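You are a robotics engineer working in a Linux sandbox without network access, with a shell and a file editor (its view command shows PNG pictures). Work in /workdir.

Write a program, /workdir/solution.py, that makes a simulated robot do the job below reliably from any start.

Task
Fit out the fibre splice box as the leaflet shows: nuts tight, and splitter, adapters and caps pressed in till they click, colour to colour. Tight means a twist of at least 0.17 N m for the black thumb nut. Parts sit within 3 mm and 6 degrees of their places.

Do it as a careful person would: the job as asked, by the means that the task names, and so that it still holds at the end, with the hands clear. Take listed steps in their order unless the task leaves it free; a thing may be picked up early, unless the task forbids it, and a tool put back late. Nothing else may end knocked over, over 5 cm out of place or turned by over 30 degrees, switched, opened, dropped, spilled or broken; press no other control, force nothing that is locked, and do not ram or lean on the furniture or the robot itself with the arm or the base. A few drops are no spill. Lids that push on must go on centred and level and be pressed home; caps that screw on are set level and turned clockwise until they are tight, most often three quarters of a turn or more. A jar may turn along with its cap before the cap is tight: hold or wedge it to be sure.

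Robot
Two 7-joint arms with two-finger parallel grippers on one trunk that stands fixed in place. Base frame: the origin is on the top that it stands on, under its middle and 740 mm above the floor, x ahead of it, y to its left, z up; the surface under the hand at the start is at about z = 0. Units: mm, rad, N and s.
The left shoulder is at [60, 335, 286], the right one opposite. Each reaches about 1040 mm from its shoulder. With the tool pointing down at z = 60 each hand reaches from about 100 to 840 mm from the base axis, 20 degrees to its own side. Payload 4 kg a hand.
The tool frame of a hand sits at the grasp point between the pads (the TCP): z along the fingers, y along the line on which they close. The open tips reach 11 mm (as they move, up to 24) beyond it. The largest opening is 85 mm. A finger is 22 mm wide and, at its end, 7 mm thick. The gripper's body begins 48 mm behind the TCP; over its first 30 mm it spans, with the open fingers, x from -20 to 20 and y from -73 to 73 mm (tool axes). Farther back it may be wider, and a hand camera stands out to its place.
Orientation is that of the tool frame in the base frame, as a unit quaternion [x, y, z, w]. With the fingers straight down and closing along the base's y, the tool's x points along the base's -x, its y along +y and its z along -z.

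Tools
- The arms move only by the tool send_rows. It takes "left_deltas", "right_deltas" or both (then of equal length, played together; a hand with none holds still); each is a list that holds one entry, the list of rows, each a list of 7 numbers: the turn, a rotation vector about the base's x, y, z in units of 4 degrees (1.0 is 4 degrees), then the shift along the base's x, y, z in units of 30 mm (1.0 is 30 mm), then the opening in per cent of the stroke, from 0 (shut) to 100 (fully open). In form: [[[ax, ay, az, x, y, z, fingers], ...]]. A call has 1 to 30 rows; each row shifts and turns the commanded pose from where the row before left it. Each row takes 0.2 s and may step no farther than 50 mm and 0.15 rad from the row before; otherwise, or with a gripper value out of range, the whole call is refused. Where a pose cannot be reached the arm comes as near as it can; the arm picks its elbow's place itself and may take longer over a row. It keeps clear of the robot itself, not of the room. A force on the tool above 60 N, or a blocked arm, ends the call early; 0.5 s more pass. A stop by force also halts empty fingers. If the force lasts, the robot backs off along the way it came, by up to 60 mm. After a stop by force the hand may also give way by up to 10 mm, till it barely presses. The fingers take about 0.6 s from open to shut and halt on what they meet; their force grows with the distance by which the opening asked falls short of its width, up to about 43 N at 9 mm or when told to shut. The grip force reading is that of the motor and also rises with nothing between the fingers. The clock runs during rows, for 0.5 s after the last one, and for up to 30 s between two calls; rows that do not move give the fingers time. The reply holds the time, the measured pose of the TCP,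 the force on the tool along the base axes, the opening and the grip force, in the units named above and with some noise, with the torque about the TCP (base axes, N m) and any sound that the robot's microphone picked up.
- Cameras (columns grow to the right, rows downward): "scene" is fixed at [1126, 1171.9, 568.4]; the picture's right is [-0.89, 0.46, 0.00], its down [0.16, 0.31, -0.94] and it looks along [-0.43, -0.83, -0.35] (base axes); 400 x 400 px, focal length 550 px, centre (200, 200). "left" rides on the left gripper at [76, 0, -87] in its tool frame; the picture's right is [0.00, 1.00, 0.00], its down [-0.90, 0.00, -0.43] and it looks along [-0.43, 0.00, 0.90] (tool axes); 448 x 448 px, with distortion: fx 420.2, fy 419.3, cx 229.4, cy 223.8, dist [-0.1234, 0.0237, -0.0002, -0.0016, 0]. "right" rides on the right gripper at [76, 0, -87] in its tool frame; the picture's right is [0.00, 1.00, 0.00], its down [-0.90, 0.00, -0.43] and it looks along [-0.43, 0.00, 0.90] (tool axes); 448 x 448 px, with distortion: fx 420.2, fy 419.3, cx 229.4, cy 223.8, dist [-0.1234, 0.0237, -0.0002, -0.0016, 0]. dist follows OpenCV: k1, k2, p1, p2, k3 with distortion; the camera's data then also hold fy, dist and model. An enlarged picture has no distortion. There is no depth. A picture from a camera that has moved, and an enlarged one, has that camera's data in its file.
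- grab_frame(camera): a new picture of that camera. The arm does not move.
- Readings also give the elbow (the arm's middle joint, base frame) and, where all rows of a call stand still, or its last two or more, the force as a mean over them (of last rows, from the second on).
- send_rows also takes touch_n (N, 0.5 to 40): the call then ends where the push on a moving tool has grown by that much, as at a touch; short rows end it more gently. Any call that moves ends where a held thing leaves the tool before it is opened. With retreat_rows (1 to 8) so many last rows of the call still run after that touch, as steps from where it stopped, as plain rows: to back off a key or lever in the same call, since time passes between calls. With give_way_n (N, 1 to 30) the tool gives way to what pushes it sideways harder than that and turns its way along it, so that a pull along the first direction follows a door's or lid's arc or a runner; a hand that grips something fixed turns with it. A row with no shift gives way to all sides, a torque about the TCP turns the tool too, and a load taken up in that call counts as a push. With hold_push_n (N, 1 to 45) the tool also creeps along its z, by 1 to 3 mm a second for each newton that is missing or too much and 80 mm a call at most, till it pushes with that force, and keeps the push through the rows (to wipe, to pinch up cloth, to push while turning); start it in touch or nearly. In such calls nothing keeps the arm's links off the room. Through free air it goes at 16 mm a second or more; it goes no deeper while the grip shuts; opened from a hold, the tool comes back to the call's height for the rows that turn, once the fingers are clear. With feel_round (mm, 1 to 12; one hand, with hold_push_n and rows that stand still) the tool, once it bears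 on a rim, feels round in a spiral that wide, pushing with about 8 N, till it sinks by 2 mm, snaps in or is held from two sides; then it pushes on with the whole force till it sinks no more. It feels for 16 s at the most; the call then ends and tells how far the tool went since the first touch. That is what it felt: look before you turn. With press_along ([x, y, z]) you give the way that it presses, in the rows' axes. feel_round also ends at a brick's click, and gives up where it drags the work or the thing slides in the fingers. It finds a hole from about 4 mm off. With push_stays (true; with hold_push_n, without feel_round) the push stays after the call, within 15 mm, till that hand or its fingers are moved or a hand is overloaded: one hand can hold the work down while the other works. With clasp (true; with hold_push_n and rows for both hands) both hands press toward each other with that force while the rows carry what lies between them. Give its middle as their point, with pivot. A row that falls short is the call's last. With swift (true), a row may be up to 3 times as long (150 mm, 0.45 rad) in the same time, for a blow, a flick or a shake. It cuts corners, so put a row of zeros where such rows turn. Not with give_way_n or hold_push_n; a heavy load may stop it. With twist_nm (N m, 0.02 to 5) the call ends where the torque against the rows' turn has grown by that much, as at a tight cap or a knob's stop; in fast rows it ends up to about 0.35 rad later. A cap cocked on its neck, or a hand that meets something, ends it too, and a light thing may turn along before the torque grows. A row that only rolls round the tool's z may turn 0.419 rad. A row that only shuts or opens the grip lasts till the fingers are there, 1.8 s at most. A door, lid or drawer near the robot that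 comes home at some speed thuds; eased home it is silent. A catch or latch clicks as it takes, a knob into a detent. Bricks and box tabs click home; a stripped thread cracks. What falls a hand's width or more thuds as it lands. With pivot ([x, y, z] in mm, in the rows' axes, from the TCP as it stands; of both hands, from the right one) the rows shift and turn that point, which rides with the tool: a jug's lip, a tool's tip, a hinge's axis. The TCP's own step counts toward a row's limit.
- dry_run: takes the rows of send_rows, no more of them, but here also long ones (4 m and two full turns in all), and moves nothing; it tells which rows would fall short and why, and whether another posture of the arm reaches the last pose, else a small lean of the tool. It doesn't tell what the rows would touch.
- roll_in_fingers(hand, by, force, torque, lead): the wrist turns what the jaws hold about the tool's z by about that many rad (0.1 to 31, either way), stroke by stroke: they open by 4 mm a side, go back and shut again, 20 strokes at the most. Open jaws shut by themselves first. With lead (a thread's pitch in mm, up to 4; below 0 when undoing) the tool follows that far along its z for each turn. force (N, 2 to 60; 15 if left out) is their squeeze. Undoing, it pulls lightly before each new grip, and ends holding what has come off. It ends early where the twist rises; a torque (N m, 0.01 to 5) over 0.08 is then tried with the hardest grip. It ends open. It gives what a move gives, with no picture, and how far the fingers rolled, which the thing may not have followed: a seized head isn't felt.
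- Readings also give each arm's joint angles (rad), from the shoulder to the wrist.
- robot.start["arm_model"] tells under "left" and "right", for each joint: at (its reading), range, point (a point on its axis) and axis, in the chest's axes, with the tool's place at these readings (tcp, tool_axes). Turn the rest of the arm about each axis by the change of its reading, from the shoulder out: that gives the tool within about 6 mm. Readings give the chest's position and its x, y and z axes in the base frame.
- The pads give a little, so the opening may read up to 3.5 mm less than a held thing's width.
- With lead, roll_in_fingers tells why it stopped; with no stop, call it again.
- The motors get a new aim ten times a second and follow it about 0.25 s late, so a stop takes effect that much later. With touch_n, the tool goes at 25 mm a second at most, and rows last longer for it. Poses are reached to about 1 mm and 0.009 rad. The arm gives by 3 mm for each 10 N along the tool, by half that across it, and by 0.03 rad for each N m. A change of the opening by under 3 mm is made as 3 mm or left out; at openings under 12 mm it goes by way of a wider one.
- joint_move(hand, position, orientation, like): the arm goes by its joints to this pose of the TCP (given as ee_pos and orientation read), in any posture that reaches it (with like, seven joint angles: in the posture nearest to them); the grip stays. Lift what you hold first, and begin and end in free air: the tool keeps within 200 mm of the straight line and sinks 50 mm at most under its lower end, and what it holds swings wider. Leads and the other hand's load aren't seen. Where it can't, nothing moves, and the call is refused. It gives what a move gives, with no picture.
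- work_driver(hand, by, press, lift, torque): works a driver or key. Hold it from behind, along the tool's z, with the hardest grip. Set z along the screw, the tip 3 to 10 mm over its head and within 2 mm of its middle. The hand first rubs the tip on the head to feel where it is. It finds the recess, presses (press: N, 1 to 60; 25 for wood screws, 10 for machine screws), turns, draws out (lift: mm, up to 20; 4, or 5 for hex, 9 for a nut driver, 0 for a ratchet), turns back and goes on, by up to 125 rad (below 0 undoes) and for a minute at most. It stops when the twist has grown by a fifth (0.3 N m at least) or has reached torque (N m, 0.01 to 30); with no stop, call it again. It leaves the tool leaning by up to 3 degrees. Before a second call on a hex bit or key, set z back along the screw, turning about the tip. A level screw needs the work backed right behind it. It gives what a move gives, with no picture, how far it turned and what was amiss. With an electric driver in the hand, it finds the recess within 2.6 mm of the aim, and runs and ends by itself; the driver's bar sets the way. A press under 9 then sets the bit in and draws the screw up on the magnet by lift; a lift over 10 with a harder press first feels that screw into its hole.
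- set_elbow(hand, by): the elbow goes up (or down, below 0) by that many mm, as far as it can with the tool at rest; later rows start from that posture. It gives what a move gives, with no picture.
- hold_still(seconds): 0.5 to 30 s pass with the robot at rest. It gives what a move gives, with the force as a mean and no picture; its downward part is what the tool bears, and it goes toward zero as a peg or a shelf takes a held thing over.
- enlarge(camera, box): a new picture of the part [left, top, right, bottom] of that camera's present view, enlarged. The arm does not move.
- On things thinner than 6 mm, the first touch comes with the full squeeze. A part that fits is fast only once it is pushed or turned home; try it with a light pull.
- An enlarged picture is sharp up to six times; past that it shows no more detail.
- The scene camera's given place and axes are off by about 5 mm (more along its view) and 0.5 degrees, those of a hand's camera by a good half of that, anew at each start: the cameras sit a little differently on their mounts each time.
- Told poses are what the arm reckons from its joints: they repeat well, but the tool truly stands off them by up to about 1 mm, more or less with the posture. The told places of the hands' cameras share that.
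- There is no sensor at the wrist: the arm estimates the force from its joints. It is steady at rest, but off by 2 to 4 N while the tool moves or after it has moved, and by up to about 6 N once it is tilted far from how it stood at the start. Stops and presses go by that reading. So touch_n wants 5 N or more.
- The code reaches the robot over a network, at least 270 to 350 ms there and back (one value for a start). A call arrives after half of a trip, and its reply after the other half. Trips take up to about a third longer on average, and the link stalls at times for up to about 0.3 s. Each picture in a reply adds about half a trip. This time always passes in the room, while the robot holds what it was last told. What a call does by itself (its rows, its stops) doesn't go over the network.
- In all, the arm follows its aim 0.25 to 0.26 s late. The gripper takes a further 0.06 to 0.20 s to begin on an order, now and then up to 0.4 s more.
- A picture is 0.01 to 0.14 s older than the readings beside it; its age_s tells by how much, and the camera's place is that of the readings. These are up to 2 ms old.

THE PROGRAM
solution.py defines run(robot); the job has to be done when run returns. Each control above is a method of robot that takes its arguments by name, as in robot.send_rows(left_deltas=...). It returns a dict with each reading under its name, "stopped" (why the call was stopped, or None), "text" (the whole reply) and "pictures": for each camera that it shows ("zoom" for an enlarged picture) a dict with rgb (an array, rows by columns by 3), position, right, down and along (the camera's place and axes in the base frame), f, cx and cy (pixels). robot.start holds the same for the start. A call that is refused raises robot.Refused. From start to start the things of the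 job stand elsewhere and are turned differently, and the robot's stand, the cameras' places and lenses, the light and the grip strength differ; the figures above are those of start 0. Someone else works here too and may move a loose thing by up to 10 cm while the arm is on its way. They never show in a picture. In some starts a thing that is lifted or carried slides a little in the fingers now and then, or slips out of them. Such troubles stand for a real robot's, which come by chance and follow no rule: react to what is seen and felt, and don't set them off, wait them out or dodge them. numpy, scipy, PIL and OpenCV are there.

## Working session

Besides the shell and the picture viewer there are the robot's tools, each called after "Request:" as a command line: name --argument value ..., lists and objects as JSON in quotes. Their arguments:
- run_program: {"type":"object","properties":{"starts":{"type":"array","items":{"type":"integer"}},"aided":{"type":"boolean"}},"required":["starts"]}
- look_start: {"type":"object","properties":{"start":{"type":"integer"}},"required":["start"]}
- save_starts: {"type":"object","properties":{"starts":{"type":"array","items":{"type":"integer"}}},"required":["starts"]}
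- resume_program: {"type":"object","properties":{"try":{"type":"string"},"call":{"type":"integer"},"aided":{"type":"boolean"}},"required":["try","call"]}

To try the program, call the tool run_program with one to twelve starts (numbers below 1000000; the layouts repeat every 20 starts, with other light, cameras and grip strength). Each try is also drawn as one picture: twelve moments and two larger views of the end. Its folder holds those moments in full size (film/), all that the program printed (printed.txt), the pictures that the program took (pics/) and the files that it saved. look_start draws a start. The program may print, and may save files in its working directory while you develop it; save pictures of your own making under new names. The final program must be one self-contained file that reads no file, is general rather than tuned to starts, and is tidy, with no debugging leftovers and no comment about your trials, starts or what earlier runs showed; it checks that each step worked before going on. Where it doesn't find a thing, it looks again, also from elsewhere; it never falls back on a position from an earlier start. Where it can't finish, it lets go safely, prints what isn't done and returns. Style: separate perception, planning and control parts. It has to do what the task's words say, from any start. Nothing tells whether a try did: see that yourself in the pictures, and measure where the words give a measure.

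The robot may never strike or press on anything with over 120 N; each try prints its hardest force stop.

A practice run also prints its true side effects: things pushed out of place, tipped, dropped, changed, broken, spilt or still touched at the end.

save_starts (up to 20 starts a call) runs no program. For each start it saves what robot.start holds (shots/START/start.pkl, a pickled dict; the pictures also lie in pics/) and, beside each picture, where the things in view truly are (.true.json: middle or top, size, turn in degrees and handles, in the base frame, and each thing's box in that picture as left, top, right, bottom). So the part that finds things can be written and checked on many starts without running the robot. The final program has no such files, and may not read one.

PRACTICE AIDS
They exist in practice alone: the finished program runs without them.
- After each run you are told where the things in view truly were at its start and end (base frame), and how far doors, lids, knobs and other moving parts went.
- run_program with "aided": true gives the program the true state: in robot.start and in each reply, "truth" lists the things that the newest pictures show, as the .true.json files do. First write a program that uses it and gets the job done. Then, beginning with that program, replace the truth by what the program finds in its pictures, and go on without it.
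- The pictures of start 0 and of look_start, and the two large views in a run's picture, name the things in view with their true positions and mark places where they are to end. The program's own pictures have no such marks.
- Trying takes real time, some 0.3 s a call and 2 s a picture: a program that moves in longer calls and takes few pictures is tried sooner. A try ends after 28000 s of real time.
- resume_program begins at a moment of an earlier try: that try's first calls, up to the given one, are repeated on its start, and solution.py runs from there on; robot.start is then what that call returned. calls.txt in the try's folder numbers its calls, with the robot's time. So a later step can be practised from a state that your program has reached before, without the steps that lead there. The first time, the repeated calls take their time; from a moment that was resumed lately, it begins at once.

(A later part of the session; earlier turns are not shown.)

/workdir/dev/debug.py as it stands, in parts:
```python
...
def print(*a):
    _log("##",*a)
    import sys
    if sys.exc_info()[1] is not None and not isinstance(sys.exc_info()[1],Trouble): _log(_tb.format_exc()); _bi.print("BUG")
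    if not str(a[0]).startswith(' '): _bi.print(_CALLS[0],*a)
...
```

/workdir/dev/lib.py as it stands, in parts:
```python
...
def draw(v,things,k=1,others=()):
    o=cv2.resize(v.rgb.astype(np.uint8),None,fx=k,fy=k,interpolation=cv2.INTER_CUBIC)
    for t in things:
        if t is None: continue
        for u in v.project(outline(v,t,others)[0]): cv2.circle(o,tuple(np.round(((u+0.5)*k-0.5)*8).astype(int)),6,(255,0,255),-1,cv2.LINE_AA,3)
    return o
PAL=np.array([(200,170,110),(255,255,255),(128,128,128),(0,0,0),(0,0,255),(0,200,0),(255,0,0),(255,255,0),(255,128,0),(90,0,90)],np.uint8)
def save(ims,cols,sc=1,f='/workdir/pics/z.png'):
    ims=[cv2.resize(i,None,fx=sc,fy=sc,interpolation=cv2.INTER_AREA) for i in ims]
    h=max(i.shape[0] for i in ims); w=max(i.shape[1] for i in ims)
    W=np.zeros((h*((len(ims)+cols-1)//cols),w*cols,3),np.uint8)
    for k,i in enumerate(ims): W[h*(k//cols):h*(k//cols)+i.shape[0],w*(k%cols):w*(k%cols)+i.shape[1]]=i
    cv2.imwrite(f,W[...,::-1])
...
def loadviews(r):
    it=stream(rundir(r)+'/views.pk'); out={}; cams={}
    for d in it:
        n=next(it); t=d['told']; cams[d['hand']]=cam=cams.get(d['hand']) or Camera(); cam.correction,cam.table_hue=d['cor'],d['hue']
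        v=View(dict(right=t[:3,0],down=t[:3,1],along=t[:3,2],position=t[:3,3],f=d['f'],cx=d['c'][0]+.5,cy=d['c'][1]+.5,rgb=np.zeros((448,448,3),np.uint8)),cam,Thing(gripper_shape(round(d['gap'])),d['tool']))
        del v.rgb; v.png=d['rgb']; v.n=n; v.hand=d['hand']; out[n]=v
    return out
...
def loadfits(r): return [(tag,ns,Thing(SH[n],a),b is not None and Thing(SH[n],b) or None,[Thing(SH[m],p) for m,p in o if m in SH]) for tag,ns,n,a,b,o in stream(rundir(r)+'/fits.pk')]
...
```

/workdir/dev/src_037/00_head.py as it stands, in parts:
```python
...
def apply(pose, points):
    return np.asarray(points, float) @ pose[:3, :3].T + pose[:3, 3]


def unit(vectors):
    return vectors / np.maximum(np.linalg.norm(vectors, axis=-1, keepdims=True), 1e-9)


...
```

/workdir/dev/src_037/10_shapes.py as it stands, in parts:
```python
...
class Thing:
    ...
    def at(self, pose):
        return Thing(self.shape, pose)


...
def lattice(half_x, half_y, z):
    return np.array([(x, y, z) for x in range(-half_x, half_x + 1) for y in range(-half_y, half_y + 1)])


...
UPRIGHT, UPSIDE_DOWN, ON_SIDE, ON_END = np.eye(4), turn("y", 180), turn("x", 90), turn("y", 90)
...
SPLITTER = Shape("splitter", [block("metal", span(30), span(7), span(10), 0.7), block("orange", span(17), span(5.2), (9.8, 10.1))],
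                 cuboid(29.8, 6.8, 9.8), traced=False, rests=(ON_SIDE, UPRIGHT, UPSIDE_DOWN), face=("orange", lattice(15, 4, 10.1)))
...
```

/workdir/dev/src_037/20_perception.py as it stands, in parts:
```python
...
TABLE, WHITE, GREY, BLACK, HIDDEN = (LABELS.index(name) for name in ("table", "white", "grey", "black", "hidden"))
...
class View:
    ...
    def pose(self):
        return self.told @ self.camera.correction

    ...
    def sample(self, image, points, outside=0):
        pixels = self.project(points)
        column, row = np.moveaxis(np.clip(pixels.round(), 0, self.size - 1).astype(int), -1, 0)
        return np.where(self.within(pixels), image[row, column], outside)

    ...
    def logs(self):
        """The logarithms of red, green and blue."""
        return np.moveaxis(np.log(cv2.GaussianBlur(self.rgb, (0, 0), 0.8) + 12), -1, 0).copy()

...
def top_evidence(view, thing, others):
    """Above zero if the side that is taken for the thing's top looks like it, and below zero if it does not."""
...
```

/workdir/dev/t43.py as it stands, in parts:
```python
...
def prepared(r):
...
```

Request:
run_program --starts '[243,1045,1068,1075,1126,1098,1064,1102,1079,1016]'

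```text
start 243: the program ran to its end; ended at 1373 s after 683 calls; force stops 0; side effects: none; picture: runs/044_start243/film.png
truly, at the start (base frame, mm): splice box base middle [490.0, -20.0, 35.0], turned 90.0 degrees; cable grommet middle [541.0, 412.0, 13.0], turned 7.0 degrees; cable grommet middle [663.0, 221.0, 13.0], turned 124.0 degrees; slack fibre drum middle [379.0, -262.0, 13.0], turned -7.0 degrees; blue splice cassette middle [558.0, -269.0, 6.0], turned 88.0 degrees; orange splice cassette middle [476.0, -302.0, 6.0], turned 85.0 degrees; green splice cassette middle [638.0, -229.0, 6.0], turned 93.0 degrees; cassette cover middle [258.0, -343.0, 9.0], turned -122.0 degrees; blue bulkhead adapter middle [400.0, 243.0, 12.0], turned -128.0 degrees; blue sealing cap middle [343.0, 317.0, 9.0], turned 104.0 degrees; green bulkhead adapter middle [650.0, 315.0, 12.0], turned -42.0 degrees; green sealing cap middle [497.0, 260.0, 9.0], turned -139.0 degrees; red bulkhead adapter middle [659.0, 26.0, 12.0], turned 3.0 degrees; red sealing cap middle [462.0, 399.0, 9.0], turned 120.0 degrees; yellow bulkhead adapter middle [359.0, -29.0, 12.0], turned -44.0 degrees; yellow sealing cap middle [521.0, 146.0, 9.0], turned -90.0 degrees
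truly, at the end (base frame, mm): splice box base middle [490.0, -20.0, 35.0], turned 90.0 degrees; cable grommet middle [541.0, 412.0, 13.0], turned 7.0 degrees; cable grommet middle [663.0, 221.0, 13.0], turned 124.0 degrees; slack fibre drum middle [501.0, -80.0, 19.0], turned -70.0 degrees; blue splice cassette middle [438.0, -20.0, 26.0], turned 90.0 degrees; orange splice cassette middle [438.0, -21.0, 38.0], turned 90.0 degrees; green splice cassette middle [438.0, -19.0, 50.0], turned 90.0 degrees; cassette cover middle [438.0, -21.0, 65.0], turned -90.0 degrees; blue bulkhead adapter middle [400.0, 243.0, 12.0], turned -128.0 degrees; blue sealing cap middle [343.0, 317.0, 9.0], turned 104.0 degrees; green bulkhead adapter middle [650.0, 315.0, 12.0], turned -42.0 degrees; green sealing cap middle [497.0, 260.0, 9.0], turned -139.0 degrees; red bulkhead adapter middle [659.0, 26.0, 12.0], turned 3.0 degrees; red sealing cap middle [462.0, 399.0, 9.0], turned 120.0 degrees; yellow bulkhead adapter middle [359.0, -29.0, 12.0], turned -44.0 degrees; yellow sealing cap middle [521.0, 146.0, 9.0], turned -90.0 degrees
338 Trying again: the splitter has slid in the fingers.
374 Trying again: the splitter could not be brought over its place.
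413 Trying again: the splitter is not where it was.
440 Trying again: the splitter could not be taken hold of where it lay.
504 Trying again: the splitter could not be taken hold of where it lay.
535 Trying again: the splitter is not where it was.
554 Trying again: the splitter could not be taken hold of where it lay.
586 Trying again: the splitter is not where it was.
650 Trying again: the splitter could not be brought over its place.
675 Trying again: the splitter is not where it was.
683 Not done: splitter, grommet, grommet, blue adapter, green adapter, red adapter, yellow adapter, blue cap, green cap, red cap, yellow cap

start 1045: the program ran to its end; ended at 1569 s after 844 calls; force stops 0; side effects: none; picture: runs/044_start1045/film.png
truly, at the start (base frame, mm): splice box base middle [505.0, 59.0, 35.0], turned 90.0 degrees; cable grommet middle [362.0, 415.0, 13.0], turned 57.0 degrees; cable grommet middle [461.0, 385.0, 13.0], turned -9.0 degrees; slack fibre drum middle [650.0, 128.0, 13.0], turned -98.0 degrees; blue splice cassette middle [548.0, -209.0, 6.0], turned 86.0 degrees; orange splice cassette middle [428.0, -162.0, 6.0], turned 88.0 degrees; green splice cassette middle [643.0, -210.0, 6.0], turned 76.0 degrees; cassette cover middle [352.0, -74.0, 9.0], turned -91.0 degrees; blue bulkhead adapter middle [329.0, 215.0, 12.0], turned -55.0 degrees; blue sealing cap middle [385.0, 371.0, 9.0], turned 35.0 degrees; green bulkhead adapter middle [435.0, 519.0, 12.0], turned -134.0 degrees; green sealing cap middle [436.0, 468.0, 9.0], turned -138.0 degrees; red bulkhead adapter middle [260.0, 282.0, 12.0], turned 61.0 degrees; red sealing cap middle [672.0, 277.0, 9.0], turned -19.0 degrees; yellow bulkhead adapter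 middle [553.0, 310.0, 12.0], turned -162.0 degrees; yellow sealing cap middle [643.0, 0.0, 9.0], turned 64.0 degrees
truly, at the end (base frame, mm): splice box base middle [504.0, 59.0, 35.0], turned 90.0 degrees; cable grommet middle [524.0, 187.0, 19.0], turned 90.0 degrees; cable grommet middle [526.0, -68.0, 19.0], turned 90.0 degrees; slack fibre drum middle [517.0, 0.0, 19.0], turned -12.0 degrees; blue splice cassette middle [453.0, 60.0, 26.0], turned 90.0 degrees; orange splice cassette middle [453.0, 60.0, 38.0], turned 91.0 degrees; green splice cassette middle [453.0, 60.0, 50.0], turned 90.0 degrees; cassette cover middle [453.0, 59.0, 65.0], turned -89.0 degrees; blue bulkhead adapter middle [569.0, -12.0, 32.0], turned -150.0 degrees; blue sealing cap middle [569.0, -12.0, 47.0], turned -170.0 degrees; green bulkhead adapter middle [569.0, 36.0, 32.0], turned -149.0 degrees; green sealing cap middle [569.0, 36.0, 47.0], turned -103.0 degrees; red bulkhead adapter middle [568.0, 84.0, 32.0], turned -45.0 degrees; red sealing cap middle [568.0, 84.0, 47.0], turned -10.0 degrees; yellow bulkhead adapter middle [568.0, 132.0, 32.0], turned -179.0 degrees; yellow sealing cap middle [568.0, 132.0, 47.0], turned 57.0 degrees
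191 Trying again: the thumb nut left the fingers.
660 Trying again: the blue cap left the fingers.
844 The splice box is fitted out.

start 1068: the program ran to its end; ended at 1433 s after 726 calls; force stops 0; side effects: none; picture: runs/044_start1068/film.png
truly, at the start (base frame, mm): splice box base middle [469.0, -39.0, 35.0], turned 88.0 degrees; cable grommet middle [666.0, 56.0, 13.0], turned -140.0 degrees; cable grommet middle [408.0, 235.0, 13.0], turned -157.0 degrees; slack fibre drum middle [620.0, -43.0, 13.0], turned 55.0 degrees; blue splice cassette middle [538.0, -281.0, 6.0], turned 85.0 degrees; orange splice cassette middle [459.0, -275.0, 6.0], turned 90.0 degrees; green splice cassette middle [636.0, -269.0, 6.0], turned -89.0 degrees; cassette cover middle [235.0, -307.0, 9.0], turned -141.0 degrees; blue bulkhead adapter middle [473.0, 140.0, 12.0], turned -22.0 degrees; blue sealing cap middle [600.0, 52.0, 9.0], turned 78.0 degrees; green bulkhead adapter middle [314.0, 294.0, 12.0], turned -168.0 degrees; green sealing cap middle [405.0, 122.0, 9.0], turned -80.0 degrees; red bulkhead adapter middle [323.0, 79.0, 12.0], turned 9.0 degrees; red sealing cap middle [575.0, 227.0, 9.0], turned 164.0 degrees; yellow bulkhead adapter middle [568.0, 318.0, 12.0], turned -167.0 degrees; yellow sealing cap middle [412.0, 356.0, 9.0], turned 134.0 degrees
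truly, at the end (base frame, mm): splice box base middle [468.0, -39.0, 35.0], turned 88.0 degrees; cable grommet middle [483.0, -168.0, 19.0], turned -93.0 degrees; cable grommet middle [494.0, 88.0, 19.0], turned -93.0 degrees; slack fibre drum middle [478.0, -99.0, 19.0], turned 9.0 degrees; blue splice cassette middle [417.0, -36.0, 26.0], turned 87.0 degrees; orange splice cassette middle [416.0, -36.0, 38.0], turned 88.0 degrees; green splice cassette middle [417.0, -37.0, 50.0], turned -93.0 degrees; cassette cover middle [417.0, -37.0, 65.0], turned -92.0 degrees; blue bulkhead adapter middle [529.0, -114.0, 32.0], turned -153.0 degrees; blue sealing cap middle [529.0, -114.0, 47.0], turned 51.0 degrees; green bulkhead adapter middle [531.0, -66.0, 32.0], turned 118.0 degrees; green sealing cap middle [531.0, -66.0, 47.0], turned -51.0 degrees; red bulkhead adapter middle [533.0, -18.0, 32.0], turned 147.0 degrees; red sealing cap middle [533.0, -18.0, 47.0], turned -171.0 degrees; yellow bulkhead adapter middle [535.0, 30.0, 32.0], turned -137.0 degrees; yellow sealing cap middle [536.0, 30.0, 47.0], turned 136.0 degrees
726 The splice box is fitted out.

start 1075: the program ran to its end; ended at 1471 s after 710 calls; force stops 0; side effects: none; picture: runs/044_start1075/film.png
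truly, at the start (base frame, mm): splice box base middle [480.0, 12.0, 35.0], turned 88.0 degrees; cable grommet middle [559.0, 466.0, 13.0], turned 69.0 degrees; cable grommet middle [304.0, 184.0, 13.0], turned -43.0 degrees; slack fibre drum middle [644.0, 93.0, 13.0], turned 146.0 degrees; blue splice cassette middle [557.0, -254.0, 6.0], turned 94.0 degrees; orange splice cassette middle [447.0, -272.0, 6.0], turned 78.0 degrees; green splice cassette middle [645.0, -233.0, 6.0], turned 81.0 degrees; cassette cover middle [287.0, -269.0, 9.0], turned -17.0 degrees; blue bulkhead adapter middle [325.0, -9.0, 12.0], turned -171.0 degrees; blue sealing cap middle [352.0, 163.0, 9.0], turned -110.0 degrees; green bulkhead adapter middle [559.0, 295.0, 12.0], turned -3.0 degrees; green sealing cap middle [677.0, 266.0, 9.0], turned -175.0 degrees; red bulkhead adapter middle [341.0, 451.0, 12.0], turned -174.0 degrees; red sealing cap middle [376.0, 333.0, 9.0], turned 52.0 degrees; yellow bulkhead adapter middle [670.0, 25.0, 12.0], turned 50.0 degrees; yellow sealing cap middle [494.0, 332.0, 9.0], turned 41.0 degrees
truly, at the end (base frame, mm): splice box base middle [480.0, 12.0, 35.0], turned 88.0 degrees; cable grommet middle [506.0, 139.0, 19.0], turned 87.0 degrees; cable grommet middle [494.0, -117.0, 19.0], turned 88.0 degrees; slack fibre drum middle [489.0, -49.0, 19.0], turned -111.0 degrees; blue splice cassette middle [428.0, 15.0, 26.0], turned 88.0 degrees; orange splice cassette middle [428.0, 15.0, 38.0], turned 88.0 degrees; green splice cassette middle [429.0, 15.0, 50.0], turned 88.0 degrees; cassette cover middle [429.0, 14.0, 65.0], turned 88.0 degrees; blue sealing cap middle [541.0, -63.0, 47.0], turned -84.0 degrees; green bulkhead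 adapter middle [543.0, -15.0, 32.0], turned -152.0 degrees; green sealing cap middle [543.0, -15.0, 47.0], turned -173.0 degrees; red bulkhead adapter middle [545.0, 33.0, 32.0], turned -138.0 degrees; red sealing cap middle [545.0, 33.0, 47.0], turned 50.0 degrees; yellow bulkhead adapter middle [547.0, 81.0, 32.0], turned -137.0 degrees; yellow sealing cap middle [547.0, 81.0, 47.0], turned 41.0 degrees; splitter module middle [494.0, 51.0, 16.0], turned 88.0 degrees
710 The splice box is fitted out.

start 1126: the program ran to its end; ended at 1556 s after 793 calls; force stops 0; side effects: none; picture: runs/044_start1126/film.png
truly, at the start (base frame, mm): splice box base middle [440.0, -16.0, 35.0], turned 75.0 degrees; cable grommet middle [672.0, 121.0, 13.0], turned -94.0 degrees; cable grommet middle [682.0, 337.0, 13.0], turned -41.0 degrees; slack fibre drum middle [618.0, -72.0, 13.0], turned 154.0 degrees; blue splice cassette middle [556.0, -276.0, 6.0], turned 89.0 degrees; orange splice cassette middle [462.0, -297.0, 6.0], turned -89.0 degrees; green splice cassette middle [652.0, -309.0, 6.0], turned 76.0 degrees; cassette cover middle [261.0, -332.0, 9.0], turned -74.0 degrees; blue bulkhead adapter middle [655.0, 217.0, 12.0], turned 166.0 degrees; blue sealing cap middle [514.0, 320.0, 9.0], turned 162.0 degrees; green bulkhead adapter middle [646.0, 71.0, 12.0], turned -79.0 degrees; green sealing cap middle [381.0, 306.0, 9.0], turned -117.0 degrees; red bulkhead adapter middle [307.0, 322.0, 12.0], turned 58.0 degrees; red sealing cap middle [429.0, 395.0, 9.0], turned -108.0 degrees; yellow bulkhead adapter middle [645.0, 418.0, 12.0], turned -58.0 degrees; yellow sealing cap middle [341.0, 213.0, 9.0], turned 162.0 degrees
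truly, at the end (base frame, mm): splice box base middle [440.0, -16.0, 35.0], turned 75.0 degrees; cable grommet middle [427.0, -145.0, 19.0], turned -105.0 degrees; cable grommet middle [491.0, 103.0, 19.0], turned -105.0 degrees; slack fibre drum middle [436.0, -76.0, 19.0], turned 84.0 degrees; blue splice cassette middle [389.0, -1.0, 26.0], turned 75.0 degrees; orange splice cassette middle [389.0, -2.0, 38.0], turned -105.0 degrees; green splice cassette middle [390.0, -2.0, 50.0], turned 76.0 degrees; cassette cover middle [389.0, -1.0, 65.0], turned -105.0 degrees; blue bulkhead adapter middle [483.0, -102.0, 32.0], turned -149.0 degrees; blue sealing cap middle [483.0, -102.0, 47.0], turned 168.0 degrees; green bulkhead adapter middle [495.0, -55.0, 32.0], turned -74.0 degrees; green sealing cap middle [496.0, -55.0, 47.0], turned -120.0 degrees; red bulkhead adapter middle [508.0, -9.0, 32.0], turned 120.0 degrees; red sealing cap middle [508.0, -9.0, 47.0], turned 11.0 degrees; yellow bulkhead adapter middle [520.0, 37.0, 32.0], turned -135.0 degrees; yellow sealing cap middle [520.0, 37.0, 47.0], turned -172.0 degrees
454 Trying again: the green adapter left the fingers.
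693 Trying again: the red cap left the fingers.
793 The splice box is fitted out.

start 1098: the program ran to its end; ended at 1914 s after 1011 calls; force stops 0; side effects: none; picture: runs/044_start1098/film.png
truly, at the start (base frame, mm): splice box base middle [477.0, -83.0, 35.0], turned 82.0 degrees; cable grommet middle [359.0, 349.0, 13.0], turned 29.0 degrees; cable grommet middle [547.0, 238.0, 13.0], turned -37.0 degrees; slack fibre drum middle [670.0, -200.0, 13.0], turned -95.0 degrees; blue splice cassette middle [541.0, -331.0, 6.0], turned 92.0 degrees; orange splice cassette middle [441.0, -356.0, 6.0], turned 96.0 degrees; green splice cassette middle [622.0, -348.0, 6.0], turned 91.0 degrees; cassette cover middle [234.0, -343.0, 9.0], turned -171.0 degrees; blue bulkhead adapter middle [326.0, 94.0, 12.0], turned -163.0 degrees; blue sealing cap middle [337.0, 247.0, 9.0], turned -75.0 degrees; green bulkhead adapter middle [629.0, -56.0, 12.0], turned 23.0 degrees; green sealing cap middle [593.0, 271.0, 9.0], turned -153.0 degrees; red bulkhead adapter middle [318.0, -68.0, 12.0], turned -24.0 degrees; red sealing cap middle [330.0, 171.0, 9.0], turned 131.0 degrees; yellow bulkhead adapter middle [657.0, -126.0, 12.0], turned -44.0 degrees; yellow sealing cap middle [614.0, 182.0, 9.0], turned -3.0 degrees
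truly, at the end (base frame, mm): splice box base middle [477.0, -83.0, 35.0], turned 82.0 degrees; cable grommet middle [515.0, 41.0, 19.0], turned 83.0 degrees; cable grommet middle [479.0, -213.0, 19.0], turned 82.0 degrees; slack fibre drum middle [481.0, -144.0, 19.0], turned -143.0 degrees; blue splice cassette middle [425.0, -75.0, 26.0], turned 82.0 degrees; orange splice cassette middle [426.0, -75.0, 38.0], turned 82.0 degrees; green splice cassette middle [426.0, -75.0, 50.0], turned 82.0 degrees; cassette cover middle [426.0, -76.0, 65.0], turned -98.0 degrees; blue bulkhead adapter middle [530.0, -163.0, 32.0], turned 127.0 degrees; blue sealing cap middle [530.0, -163.0, 47.0], turned -97.0 degrees; green bulkhead adapter middle [537.0, -116.0, 32.0], turned -141.0 degrees; green sealing cap middle [537.0, -116.0, 47.0], turned -143.0 degrees; red bulkhead adapter middle [544.0, -68.0, 32.0], turned -157.0 degrees; red sealing cap middle [544.0, -68.0, 47.0], turned 100.0 degrees; yellow bulkhead adapter middle [551.0, -21.0, 32.0], turned 142.0 degrees; yellow sealing cap middle [551.0, -21.0, 47.0], turned 31.0 degrees
110 Trying again: the orange cassette left the fingers.
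421 Trying again: the grommet left the fingers.
540 Trying again: the grommet does not go in.
707 Trying again: the green adapter left the fingers.
1011 The splice box is fitted out.

start 1064: the program ran to its end; ended at 1482 s after 772 calls; force stops 0; side effects: none; picture: runs/044_start1064/film.png
truly, at the start (base frame, mm): splice box base middle [512.0, -18.0, 35.0], turned 91.0 degrees; cable grommet middle [600.0, 281.0, 13.0], turned -8.0 degrees; cable grommet middle [426.0, 354.0, 13.0], turned -17.0 degrees; slack fibre drum middle [329.0, -23.0, 13.0], turned 55.0 degrees; blue splice cassette middle [543.0, -273.0, 6.0], turned 83.0 degrees; orange splice cassette middle [438.0, -270.0, 6.0], turned 100.0 degrees; green splice cassette middle [636.0, -265.0, 6.0], turned 93.0 degrees; cassette cover middle [256.0, -309.0, 9.0], turned -177.0 degrees; blue bulkhead adapter middle [689.0, 321.0, 12.0], turned 116.0 degrees; blue sealing cap middle [666.0, 424.0, 9.0], turned 162.0 degrees; green bulkhead adapter middle [453.0, 298.0, 12.0], turned 110.0 degrees; green sealing cap middle [424.0, 418.0, 9.0], turned 7.0 degrees; red bulkhead adapter middle [531.0, 345.0, 12.0], turned -160.0 degrees; red sealing cap middle [450.0, 232.0, 9.0], turned 102.0 degrees; yellow bulkhead adapter middle [591.0, 349.0, 12.0], turned -2.0 degrees; yellow sealing cap middle [531.0, 151.0, 9.0], turned 66.0 degrees
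truly, at the end (base frame, mm): splice box base middle [512.0, -18.0, 35.0], turned 91.0 degrees; cable grommet middle [534.0, -146.0, 19.0], turned 91.0 degrees; cable grommet middle [530.0, 110.0, 19.0], turned -90.0 degrees; slack fibre drum middle [525.0, -78.0, 19.0], turned 13.0 degrees; blue splice cassette middle [461.0, -18.0, 26.0], turned 91.0 degrees; orange splice cassette middle [460.0, -18.0, 38.0], turned 90.0 degrees; green splice cassette middle [460.0, -18.0, 50.0], turned -89.0 degrees; cassette cover middle [460.0, -20.0, 65.0], turned 90.0 degrees; blue bulkhead adapter middle [577.0, -89.0, 32.0], turned -149.0 degrees; blue sealing cap middle [577.0, -89.0, 47.0], turned 172.0 degrees; green bulkhead adapter middle [576.0, -41.0, 32.0], turned -149.0 degrees; green sealing cap middle [576.0, -41.0, 47.0], turned 21.0 degrees; red bulkhead adapter middle [576.0, 7.0, 32.0], turned -150.0 degrees; red sealing cap middle [576.0, 7.0, 47.0], turned 118.0 degrees; yellow bulkhead adapter middle [575.0, 55.0, 32.0], turned -150.0 degrees; yellow sealing cap middle [575.0, 55.0, 47.0], turned 117.0 degrees
85 Trying again: the blue cassette has slid in the fingers.
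164 Trying again: the green cassette did not come between the fingers.
772 The splice box is fitted out.

start 1102: the program ran to its end; ended at 1823 s after 896 calls; force stops 0; side effects: none; picture: runs/044_start1102/film.png
truly, at the start (base frame, mm): splice box base middle [403.0, -78.0, 35.0], turned 45.0 degrees; cable grommet middle [563.0, 141.0, 13.0], turned -137.0 degrees; cable grommet middle [487.0, 174.0, 13.0], turned -153.0 degrees; slack fibre drum middle [440.0, -276.0, 13.0], turned 100.0 degrees; blue splice cassette middle [265.0, -302.0, 6.0], turned 43.0 degrees; orange splice cassette middle [180.0, -244.0, 6.0], turned 46.0 degrees; green splice cassette middle [339.0, -368.0, 6.0], turned 48.0 degrees; cassette cover middle [13.0, -138.0, 9.0], turned 47.0 degrees; blue bulkhead adapter middle [334.0, 68.0, 12.0], turned -33.0 degrees; blue sealing cap middle [611.0, -81.0, 9.0], turned 153.0 degrees; green bulkhead adapter middle [580.0, -127.0, 12.0], turned 179.0 degrees; green sealing cap middle [290.0, 13.0, 9.0], turned 161.0 degrees; red bulkhead adapter middle [215.0, -28.0, 12.0], turned -157.0 degrees; red sealing cap middle [423.0, 154.0, 9.0], turned 100.0 degrees; yellow bulkhead adapter middle [498.0, -187.0, 12.0], turned 160.0 degrees; yellow sealing cap middle [645.0, 280.0, 9.0], turned -65.0 degrees
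truly, at the end (base frame, mm): splice box base middle [403.0, -77.0, 35.0], turned 45.0 degrees; cable grommet middle [508.0, -1.0, 19.0], turned -135.0 degrees; cable grommet middle [327.0, -182.0, 19.0], turned -135.0 degrees; slack fibre drum middle [369.0, -128.0, 19.0], turned 9.0 degrees; blue splice cassette middle [367.0, -40.0, 26.0], turned 45.0 degrees; orange splice cassette middle [366.0, -41.0, 38.0], turned -135.0 degrees; green splice cassette middle [366.0, -40.0, 50.0], turned 45.0 degrees; cassette cover middle [366.0, -41.0, 65.0], turned 45.0 degrees; blue bulkhead adapter middle [397.0, -173.0, 32.0], turned -150.0 degrees; blue sealing cap middle [397.0, -173.0, 47.0], turned 119.0 degrees; green bulkhead adapter middle [431.0, -139.0, 32.0], turned 135.0 degrees; green sealing cap middle [431.0, -139.0, 47.0], turned 160.0 degrees; red bulkhead adapter middle [465.0, -106.0, 32.0], turned -150.0 degrees; red sealing cap middle [465.0, -106.0, 47.0], turned 103.0 degrees; yellow bulkhead adapter middle [499.0, -72.0, 32.0], turned 135.0 degrees; yellow sealing cap middle [499.0, -72.0, 47.0], turned -71.0 degrees
141 Trying again: the orange cassette has slid in the fingers.
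147 Trying again: the orange cassette left the fingers.
222 Trying again: the green cassette left the fingers.
896 The splice box is fitted out.

start 1079: the program ran to its end; ended at 1617 s after 836 calls; force stops 0; side effects: none; picture: runs/044_start1079/film.png
truly, at the start (base frame, mm): splice box base middle [403.0, -78.0, 35.0], turned 45.0 degrees; cable grommet middle [780.0, 17.0, 13.0], turned 149.0 degrees; cable grommet middle [766.0, 189.0, 13.0], turned -104.0 degrees; slack fibre drum middle [457.0, -239.0, 13.0], turned 25.0 degrees; blue splice cassette middle [272.0, -301.0, 6.0], turned 41.0 degrees; orange splice cassette middle [172.0, -230.0, 6.0], turned 79.0 degrees; green splice cassette middle [308.0, -393.0, 6.0], turned 56.0 degrees; cassette cover middle [68.0, -128.0, 9.0], turned -114.0 degrees; blue bulkhead adapter middle [279.0, 7.0, 12.0], turned -147.0 degrees; blue sealing cap middle [669.0, 227.0, 9.0], turned 127.0 degrees; green bulkhead adapter middle [733.0, 73.0, 12.0], turned 110.0 degrees; green sealing cap middle [603.0, -119.0, 9.0], turned -103.0 degrees; red bulkhead adapter middle [634.0, 62.0, 12.0], turned 146.0 degrees; red sealing cap middle [596.0, 109.0, 9.0], turned -132.0 degrees; yellow bulkhead adapter middle [220.0, -53.0, 12.0], turned -45.0 degrees; yellow sealing cap middle [344.0, 86.0, 9.0], turned 12.0 degrees
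truly, at the end (base frame, mm): splice box base middle [402.0, -77.0, 35.0], turned 45.0 degrees; cable grommet middle [327.0, -182.0, 19.0], turned -135.0 degrees; cable grommet middle [507.0, 0.0, 19.0], turned -134.0 degrees; slack fibre drum middle [369.0, -128.0, 19.0], turned -65.0 degrees; blue splice cassette middle [366.0, -40.0, 26.0], turned 45.0 degrees; orange splice cassette middle [365.0, -41.0, 38.0], turned 45.0 degrees; green splice cassette middle [366.0, -41.0, 50.0], turned 45.0 degrees; cassette cover middle [365.0, -41.0, 65.0], turned -135.0 degrees; blue bulkhead adapter middle [397.0, -174.0, 32.0], turned 120.0 degrees; blue sealing cap middle [397.0, -174.0, 47.0], turned 124.0 degrees; green bulkhead adapter middle [431.0, -139.0, 32.0], turned -60.0 degrees; green sealing cap middle [431.0, -139.0, 47.0], turned -134.0 degrees; red bulkhead adapter middle [465.0, -105.0, 32.0], turned -150.0 degrees; red sealing cap middle [465.0, -106.0, 47.0], turned -89.0 degrees; yellow bulkhead adapter middle [499.0, -72.0, 32.0], turned -150.0 degrees; yellow sealing cap middle [499.0, -72.0, 47.0], turned 27.0 degrees
174 Trying again: the cover has slid in the fingers.
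725 Trying again: the red cap left the fingers.
836 The splice box is fitted out.

start 1016: the program ran to its end; ended at 1603 s after 827 calls; force stops 0; side effects: none; picture: runs/044_start1016/film.png
truly, at the start (base frame, mm): splice box base middle [471.0, -32.0, 35.0], turned 91.0 degrees; cable grommet middle [597.0, 253.0, 13.0], turned -3.0 degrees; cable grommet middle [323.0, 182.0, 13.0], turned -116.0 degrees; slack fibre drum middle [657.0, -103.0, 13.0], turned 7.0 degrees; blue splice cassette middle [546.0, -257.0, 6.0], turned 87.0 degrees; orange splice cassette middle [432.0, -271.0, 6.0], turned 73.0 degrees; green splice cassette middle [625.0, -227.0, 6.0], turned 88.0 degrees; cassette cover middle [284.0, -345.0, 9.0], turned 105.0 degrees; blue bulkhead adapter middle [610.0, 85.0, 12.0], turned -65.0 degrees; blue sealing cap middle [613.0, -23.0, 9.0], turned 45.0 degrees; green bulkhead adapter middle [345.0, 195.0, 12.0], turned 96.0 degrees; green sealing cap middle [403.0, 252.0, 9.0], turned 171.0 degrees; red bulkhead adapter middle [320.0, 59.0, 12.0], turned 23.0 degrees; red sealing cap middle [421.0, 351.0, 9.0], turned 125.0 degrees; yellow bulkhead adapter middle [596.0, 414.0, 12.0], turned -95.0 degrees; yellow sealing cap middle [326.0, 107.0, 9.0], turned 79.0 degrees
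truly, at the end (base frame, mm): splice box base middle [470.0, -32.0, 35.0], turned 91.0 degrees; cable grommet middle [494.0, -159.0, 19.0], turned 91.0 degrees; cable grommet middle [487.0, 96.0, 19.0], turned -88.0 degrees; slack fibre drum middle [484.0, -92.0, 19.0], turned -46.0 degrees; blue splice cassette middle [418.0, -33.0, 26.0], turned 92.0 degrees; orange splice cassette middle [419.0, -33.0, 38.0], turned 91.0 degrees; green splice cassette middle [419.0, -32.0, 50.0], turned 92.0 degrees; cassette cover middle [419.0, -33.0, 65.0], turned 92.0 degrees; blue bulkhead adapter middle [536.0, -102.0, 32.0], turned -149.0 degrees; blue sealing cap middle [536.0, -102.0, 47.0], turned 40.0 degrees; green bulkhead adapter middle [535.0, -54.0, 32.0], turned 54.0 degrees; green sealing cap middle [535.0, -54.0, 47.0], turned 178.0 degrees; red bulkhead adapter middle [534.0, -6.0, 32.0], turned 5.0 degrees; red sealing cap middle [534.0, -6.0, 47.0], turned 149.0 degrees; yellow bulkhead adapter middle [532.0, 42.0, 32.0], turned -148.0 degrees; yellow sealing cap middle [532.0, 42.0, 47.0], turned 53.0 degrees
167 Trying again: the cover has slid in the fingers.
222 Trying again: the thumb nut did not come between the fingers.
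582 Trying again: the red adapter left the fingers.
827 The splice box is fitted out.
```

```bash
cd /workdir; cat dev/lg.sh; grep -n "##\|recognise\|held\|fallen\|pick\|hand_over" runs/044_start243/log.txt | awk -F: '$1>330' | cut -c1-190 | sed -n '/DONE drum/,$p' | head -90
```

```text
#!/bin/bash
# lg.sh RUN FROM TO : log lines between call numbers
f=$(ls -d /workdir/runs/$1* | head -1)/log.txt
awk -v a=${2:-0} -v b=${3:-99999} '{ if ($1 ~ /^[0-9]+$/) n=$1; if (n>=a && n<=b) print }' $f | sed -e 's/the force on the tool changed by as much as was asked; the commanded pose now lies on the row.s line, as far along as the tool got/TOUCH/' -e "s/'press_along': \[0, 0, -1\]//" -e 's/ (right hand)//; s/ (left hand)//' | cut -c1-${W:-330}
```

```bash
cd /workdir; W=190 dev/lg.sh 044_start243 300 690 | grep "##\|recognise\|held\|fallen\|pick\|hand_over" | head -90
```

```text
   recognise [317, 320] splitter [ 490.7 -259.4   10.7] (491.0,-258.7,8.9 y0.4 z[-0. -0.  1.]) 
   recognise [324, 327] splitter [ 491.  -258.7    8.9] None 
   fallen [324, 327] splitter [ 491. -259.    9.] 20 (491.0,-258.7,8.9 y0.4 z[-0. -0.  1.]) -> (491.4,-258.3,7.8 y0.2 z[-0.   -0.01  1.  ]) 
   pick right  w 60 play 14 cost 0.0 (491.3,-258.4,25.3 y-89.8 z[ 0.    0.01 -1.  ])
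   held 334 [-0.5  0.6  0.1] [ 0.1 -1.3  0.1] moved 0.8 1.3 (490.8,-257.8,7.7 y0.1 z[-0.01 -0.03  1.  ]) 
   held 338 [ 0.6 -0.8 -0.1] [0.4 4.5 0.3] moved 1.1 4.5 (502.3,21.9,106.5 y89.2 z[-0.08 -0.01  1.  ]) 
## Trying again: the splitter has slid in the fingers.
   recognise [359, 362] splitter [ 489.4 -260.     7.8] (489.7,-260.0,9.8 y-178.9 z[ 0. -0.  1.]) 
   pick right  w 60 play 14 cost 0.0 (489.7,-260.0,27.3 y91.1 z[-0.  0. -1.])
   held 369 [-0.6 -0.   0.7] [-0.  -2.3  0.6] moved 1.0 2.3 (489.7,-260.6,9.0 y-179.5 z[0.   0.04 1.  ]) 
   held 373 [ 0.   0.4 -0.3] [-179.7   -2.2   -7.4] moved 0.5 179.9 (502.9,18.6,106.2 y-89.7 z[-0. -0. -1.]) 
## Trying again: the splitter could not be brought over its place.
   recognise [] splitter [295.9 -41.9  10.1] None 
## Trying again: the splitter is not where it was.
## Trying again: the splitter could not be taken hold of where it lay.
   fallen [443, 446] splitter [ 140. -256.   20.] 160 (139.7,-256.0,20.0 y0.0 z[0. 0. 1.]) -> None 
## Trying again: the splitter could not be taken hold of where it lay.
   recognise [532, 535] splitter [298.4 -40.2   7. ] None 
   fallen [532, 535] splitter [298. -40.   7.] 20 (298.4,-40.2,7.0 y86.7 z[ 1.   -0.06  0.  ]) -> None 
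## Trying again: the splitter is not where it was.
## Trying again: the splitter could not be taken hold of where it lay.
   recognise [583, 586] splitter [ 412.9 -259.4    7. ] None 
   fallen [583, 586] splitter [ 413. -259.    7.] 20 (412.9,-259.4,7.0 y-93.6 z[-1.    0.06  0.  ]) -> None 
## Trying again: the splitter is not where it was.
   recognise [628, 631] splitter [ 489.8 -261.4   10.1] (489.9,-260.6,9.5 y-0.6 z[0. 0. 1.]) 
   recognise [635, 638] splitter [ 489.9 -260.6    9.5] (489.8,-259.9,9.6 y-179.1 z[ 0. -0.  1.]) 
   pick right  w 60 play 14 cost 0.0 (489.8,-259.9,27.1 y90.9 z[-0.  0. -1.])
   held 645 [-0.8 -0.4  0.7] [-0.1 -2.4  1. ] moved 1.1 2.4 (489.4,-260.6,8.9 y180.0 z[-0.    0.04  1.  ]) 
   held 649 [ 0.1  0.2 -0.4] [-179.7   -3.9   -7.8] moved 0.5 179.9 (502.3,18.5,107.0 y-90.2 z[ 0.  0. -1.]) 
## Trying again: the splitter could not be brought over its place.
   recognise [672, 675] splitter [ 470.5 -260.4    9.3] None 
   fallen [672, 675] splitter [ 471. -260.    9.] 20 (470.5,-260.4,9.3 y-179.9 z[ 0. -0. -1.]) -> None 
## Trying again: the splitter is not where it was.
## Not done: splitter, grommet, grommet, blue adapter, green adapter, red adapter, yellow adapter, blue cap, green cap, red cap, yellow cap
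```

```bash
cd /workdir/dev; cat > t44.py <<'E'
from lib import *
V=loadviews('044_start243'); F=loadfits('044_start243'); ims=[];lab=[]
for n in (324,338,373,649,672):
    v=V[n]; t=next((b or a for tag,ns,a,b,o in F if n in ns),None); ims.append(draw(v,[t])); lab.append(PAL[v.labels])
    if n in(373,649): 
        for u in (t,t.at(t.pose@UPSIDE_DOWN)): print(top_evidence(v,u,()),v.sample(v.rgb[...,0],apply(u.pose,SPLITTER.face[1])).mean(),v.sample(v.rgb[...,1],apply(u.pose,SPLITTER.face[1])).mean(),v.sample(v.rgb[...,2],apply(u.pose,SPLITTER.face[1])).mean())
save(ims+lab,5,0.62)
E
python3 t44.py
```

```text
0 252.94266 191.15413 123.071686
-0.05793057471247343 252.66667 184.4086 105.42652
0 254.53406 214.96774 139.44803
-0.12910659049528647 252.90323 199.58064 114.32258
```

View /workdir/pics/z.png

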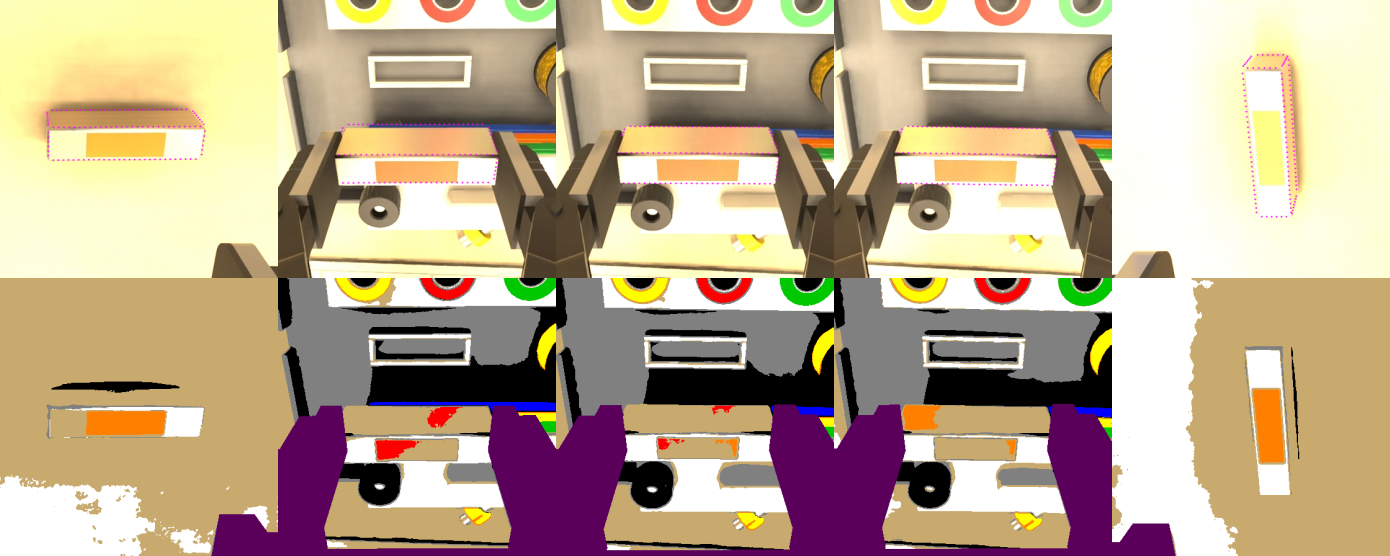

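```bash
cd /workdir; grep -n "face\b\|face=\|def lattice\|hollow" src/*.py | cut -c1-200; sed -n '/^class Shape/,/^class Thing/p' src/10_shapes.py; sed -n '/^def lattice/,/^$/p' src/10_shapes.py
```

```text
src/10_shapes.py:37:    """A line on a face. `contrast` is 1 where its inner side is the brighter, -1 where the darker, else 0."""
src/10_shapes.py:55:    face: tuple = None      # the colour and the points of what tells its top from its underside
src/10_shapes.py:56:    hollow: float = 0       # the radius of a hole in its underside that does not reach its top
src/10_shapes.py:72:        """Points that cover the surface."""
src/10_shapes.py:155:def lattice(half_x, half_y, z):
src/10_shapes.py:200:    return Shape(f"{colour} cassette", solids, HOLES + loops, rests=(UPRIGHT, UPSIDE_DOWN), face=("splices", lattice(14, 17, 4)))
src/10_shapes.py:209:    return Shape(f"{colour} cap", [cylinder(colour, 10.5, -8.5, 8.5, 0.7)], rests=(UPRIGHT, ON_SIDE), round=True, hollow=7.4)
src/10_shapes.py:223:                 cuboid(29.8, 6.8, 9.8), traced=False, rests=(ON_SIDE, UPRIGHT, UPSIDE_DOWN), face=("orange", lattice(15, 4, 10.1)))
src/20_perception.py:496:    if shape.hollow:
src/20_perception.py:498:        rim, inside = (view.sample(brightness, apply(thing.pose, circle(shape.hollow + k, 0, 0, top).points), np.nan) for k in (1.4, -1.8))
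src/20_perception.py:501:        colour, points = shape.face
src/20_perception.py:510:    if thing.shape.face or thing.shape.hollow:
class Shape:
    name: str
    solids: list
    marks: list = field(default_factory=list)
    traced: bool = True     # whether the outlines of the solids show as edges in a picture
    rests: tuple = ()       # the turns in which it can lie on the table, the usual one first
    round: bool = False     # whether it looks the same however it is turned about its z
    reversible: bool = False    # whether it fits as well when it is turned over
    face: tuple = None      # the colour and the points of what tells its top from its underside
    hollow: float = 0       # the radius of a hole in its underside that does not reach its top

    @property
    def kind(self):
        return self.name.split()[-1]

    @cached_property
    def corners(self):
        return np.vstack([solid.corners for solid in self.solids])

    @cached_property
    def radius(self):
        return float(np.linalg.norm(self.corners, axis=1).max())

    @cached_property
    def skin(self):
        """Points that cover the surface."""
        step, found = np.clip(self.radius / 30, 3, 8), [self.corners]
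        for solid in self.solids:
            axes = [np.linspace(a + 0.1, b - 0.1, int((b - a) / step) + 2) for a, b in zip(*solid.bounds)]
            grid = np.stack(np.meshgrid(*axes), axis=-1).reshape(-1, 3)
            depths = grid @ solid.planes[:, :3].T + solid.planes[:, 3]
            depth, normals = depths.max(axis=1), solid.planes[depths.argmax(axis=1), :3]
            found.append((grid - depth[:, None] * normals)[np.abs(depth) < 0.5 * step])
        return np.vstack(found)


@dataclass(eq=False)
class Thing:
def lattice(half_x, half_y, z):
    return np.array([(x, y, z) for x in range(-half_x, half_x + 1) for y in range(-half_y, half_y + 1)])
```

```bash
cd /workdir/dev; cat > t47.py <<'E'
from t43 import *
import warnings; warnings.simplefilter('ignore')
def go(r):
    get=prepared(r); out=[]
    for tag,ns,a,b,o in loadfits(r):
        if tag in('rec','held') and b and b.shape is SPLITTER:
            for n in ns:
                v=get(n); w=np.where(v.labels==HIDDEN,np.nan,v.logs[0]-v.logs[2])
                for k,u in enumerate((b,b.at(b.pose@UPSIDE_DOWN))):
                    f=unit(v.pose[:3,3]-apply(u.pose,(0,0,10)))@u.pose[:3,2]
                    if f<0.08: continue
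                    P=lattice(27,4,10.1); s=v.sample(w,apply(u.pose,P),np.nan)
                    out.append((int(r.split('start')[1]),n,k,f,np.nanmedian(s[abs(P[:,0])<15])-np.nanmedian(s[abs(P[:,0])>19]),top_evidence(v,u,())/f))
    return out
with Pool(2) as p: A=np.array(sum(p.map(go,[os.path.basename(d) for a in sys.argv[2:] for d in sorted(glob.glob(f'/workdir/runs/{a}*'))]),[]))
for k in (0,1):
    B=A[A[:,2]==k]; B=B[np.argsort(B[:,4])]; print(k,len(B),np.isnan(B[:,4]).sum(),np.nanpercentile(B[:,4:],[0,5,50,95,100],axis=0).T); print(B[:5] if k==0 else B[-6:])
E
python3 t47.py 0 028 029 030 044; python3 t47.py 320 028 029
```

```text
0 162 0 [[0.32 0.44 0.84 1.09 1.37]
 [0.04 0.45 0.69 0.77 0.8 ]]
[[ 180.    315.      0.      0.12    0.32    0.45]
 [ 220.    369.      0.      0.11    0.37    0.36]
 [1102.    464.      0.      0.12    0.38    0.35]
 [ 229.    375.      0.      0.1     0.4     0.37]
 [ 239.    538.      0.      0.12    0.41    0.37]]
1 54 0 [[-0.07 -0.02  0.01  0.28  0.86]
 [-0.2  -0.2  -0.2  -0.19 -0.07]]
[[1075.    273.      1.      0.11    0.07   -0.2 ]
 [ 181.    327.      1.      0.29    0.1    -0.2 ]
 [ 181.    330.      1.      0.29    0.12   -0.2 ]
 [ 243.    299.      1.      0.77    0.59   -0.15]
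 [ 243.    649.      1.      0.8     0.79   -0.16]
 [ 243.    373.      1.      0.8     0.86   -0.07]]
0 74 0 [[ 0.27  0.33  0.85  1.08  1.23]
 [-0.19  0.23  0.64  0.76  0.77]]
[[196.   296.     0.     0.1    0.27   0.73]
 [195.   274.     0.     0.12   0.29   0.53]
 [181.   349.     0.     0.12   0.32   0.64]
 [190.   271.     0.     0.11   0.32   0.53]
 [202.   326.     0.     0.11   0.33   0.67]]
1 26 0 [[-0.08 -0.01  0.02  0.11  0.16]
 [-0.2  -0.2  -0.2  -0.2  -0.07]]
[[207.   288.     1.     0.12   0.05  -0.2 ]
 [195.   277.     1.     0.12   0.05  -0.07]
 [186.   282.     1.     0.11   0.05  -0.2 ]
 [194.   300.     1.     0.1    0.06  -0.2 ]
 [181.   327.     1.     0.29   0.13  -0.2 ]
 [181.   330.     1.     0.29   0.16  -0.2 ]]
```

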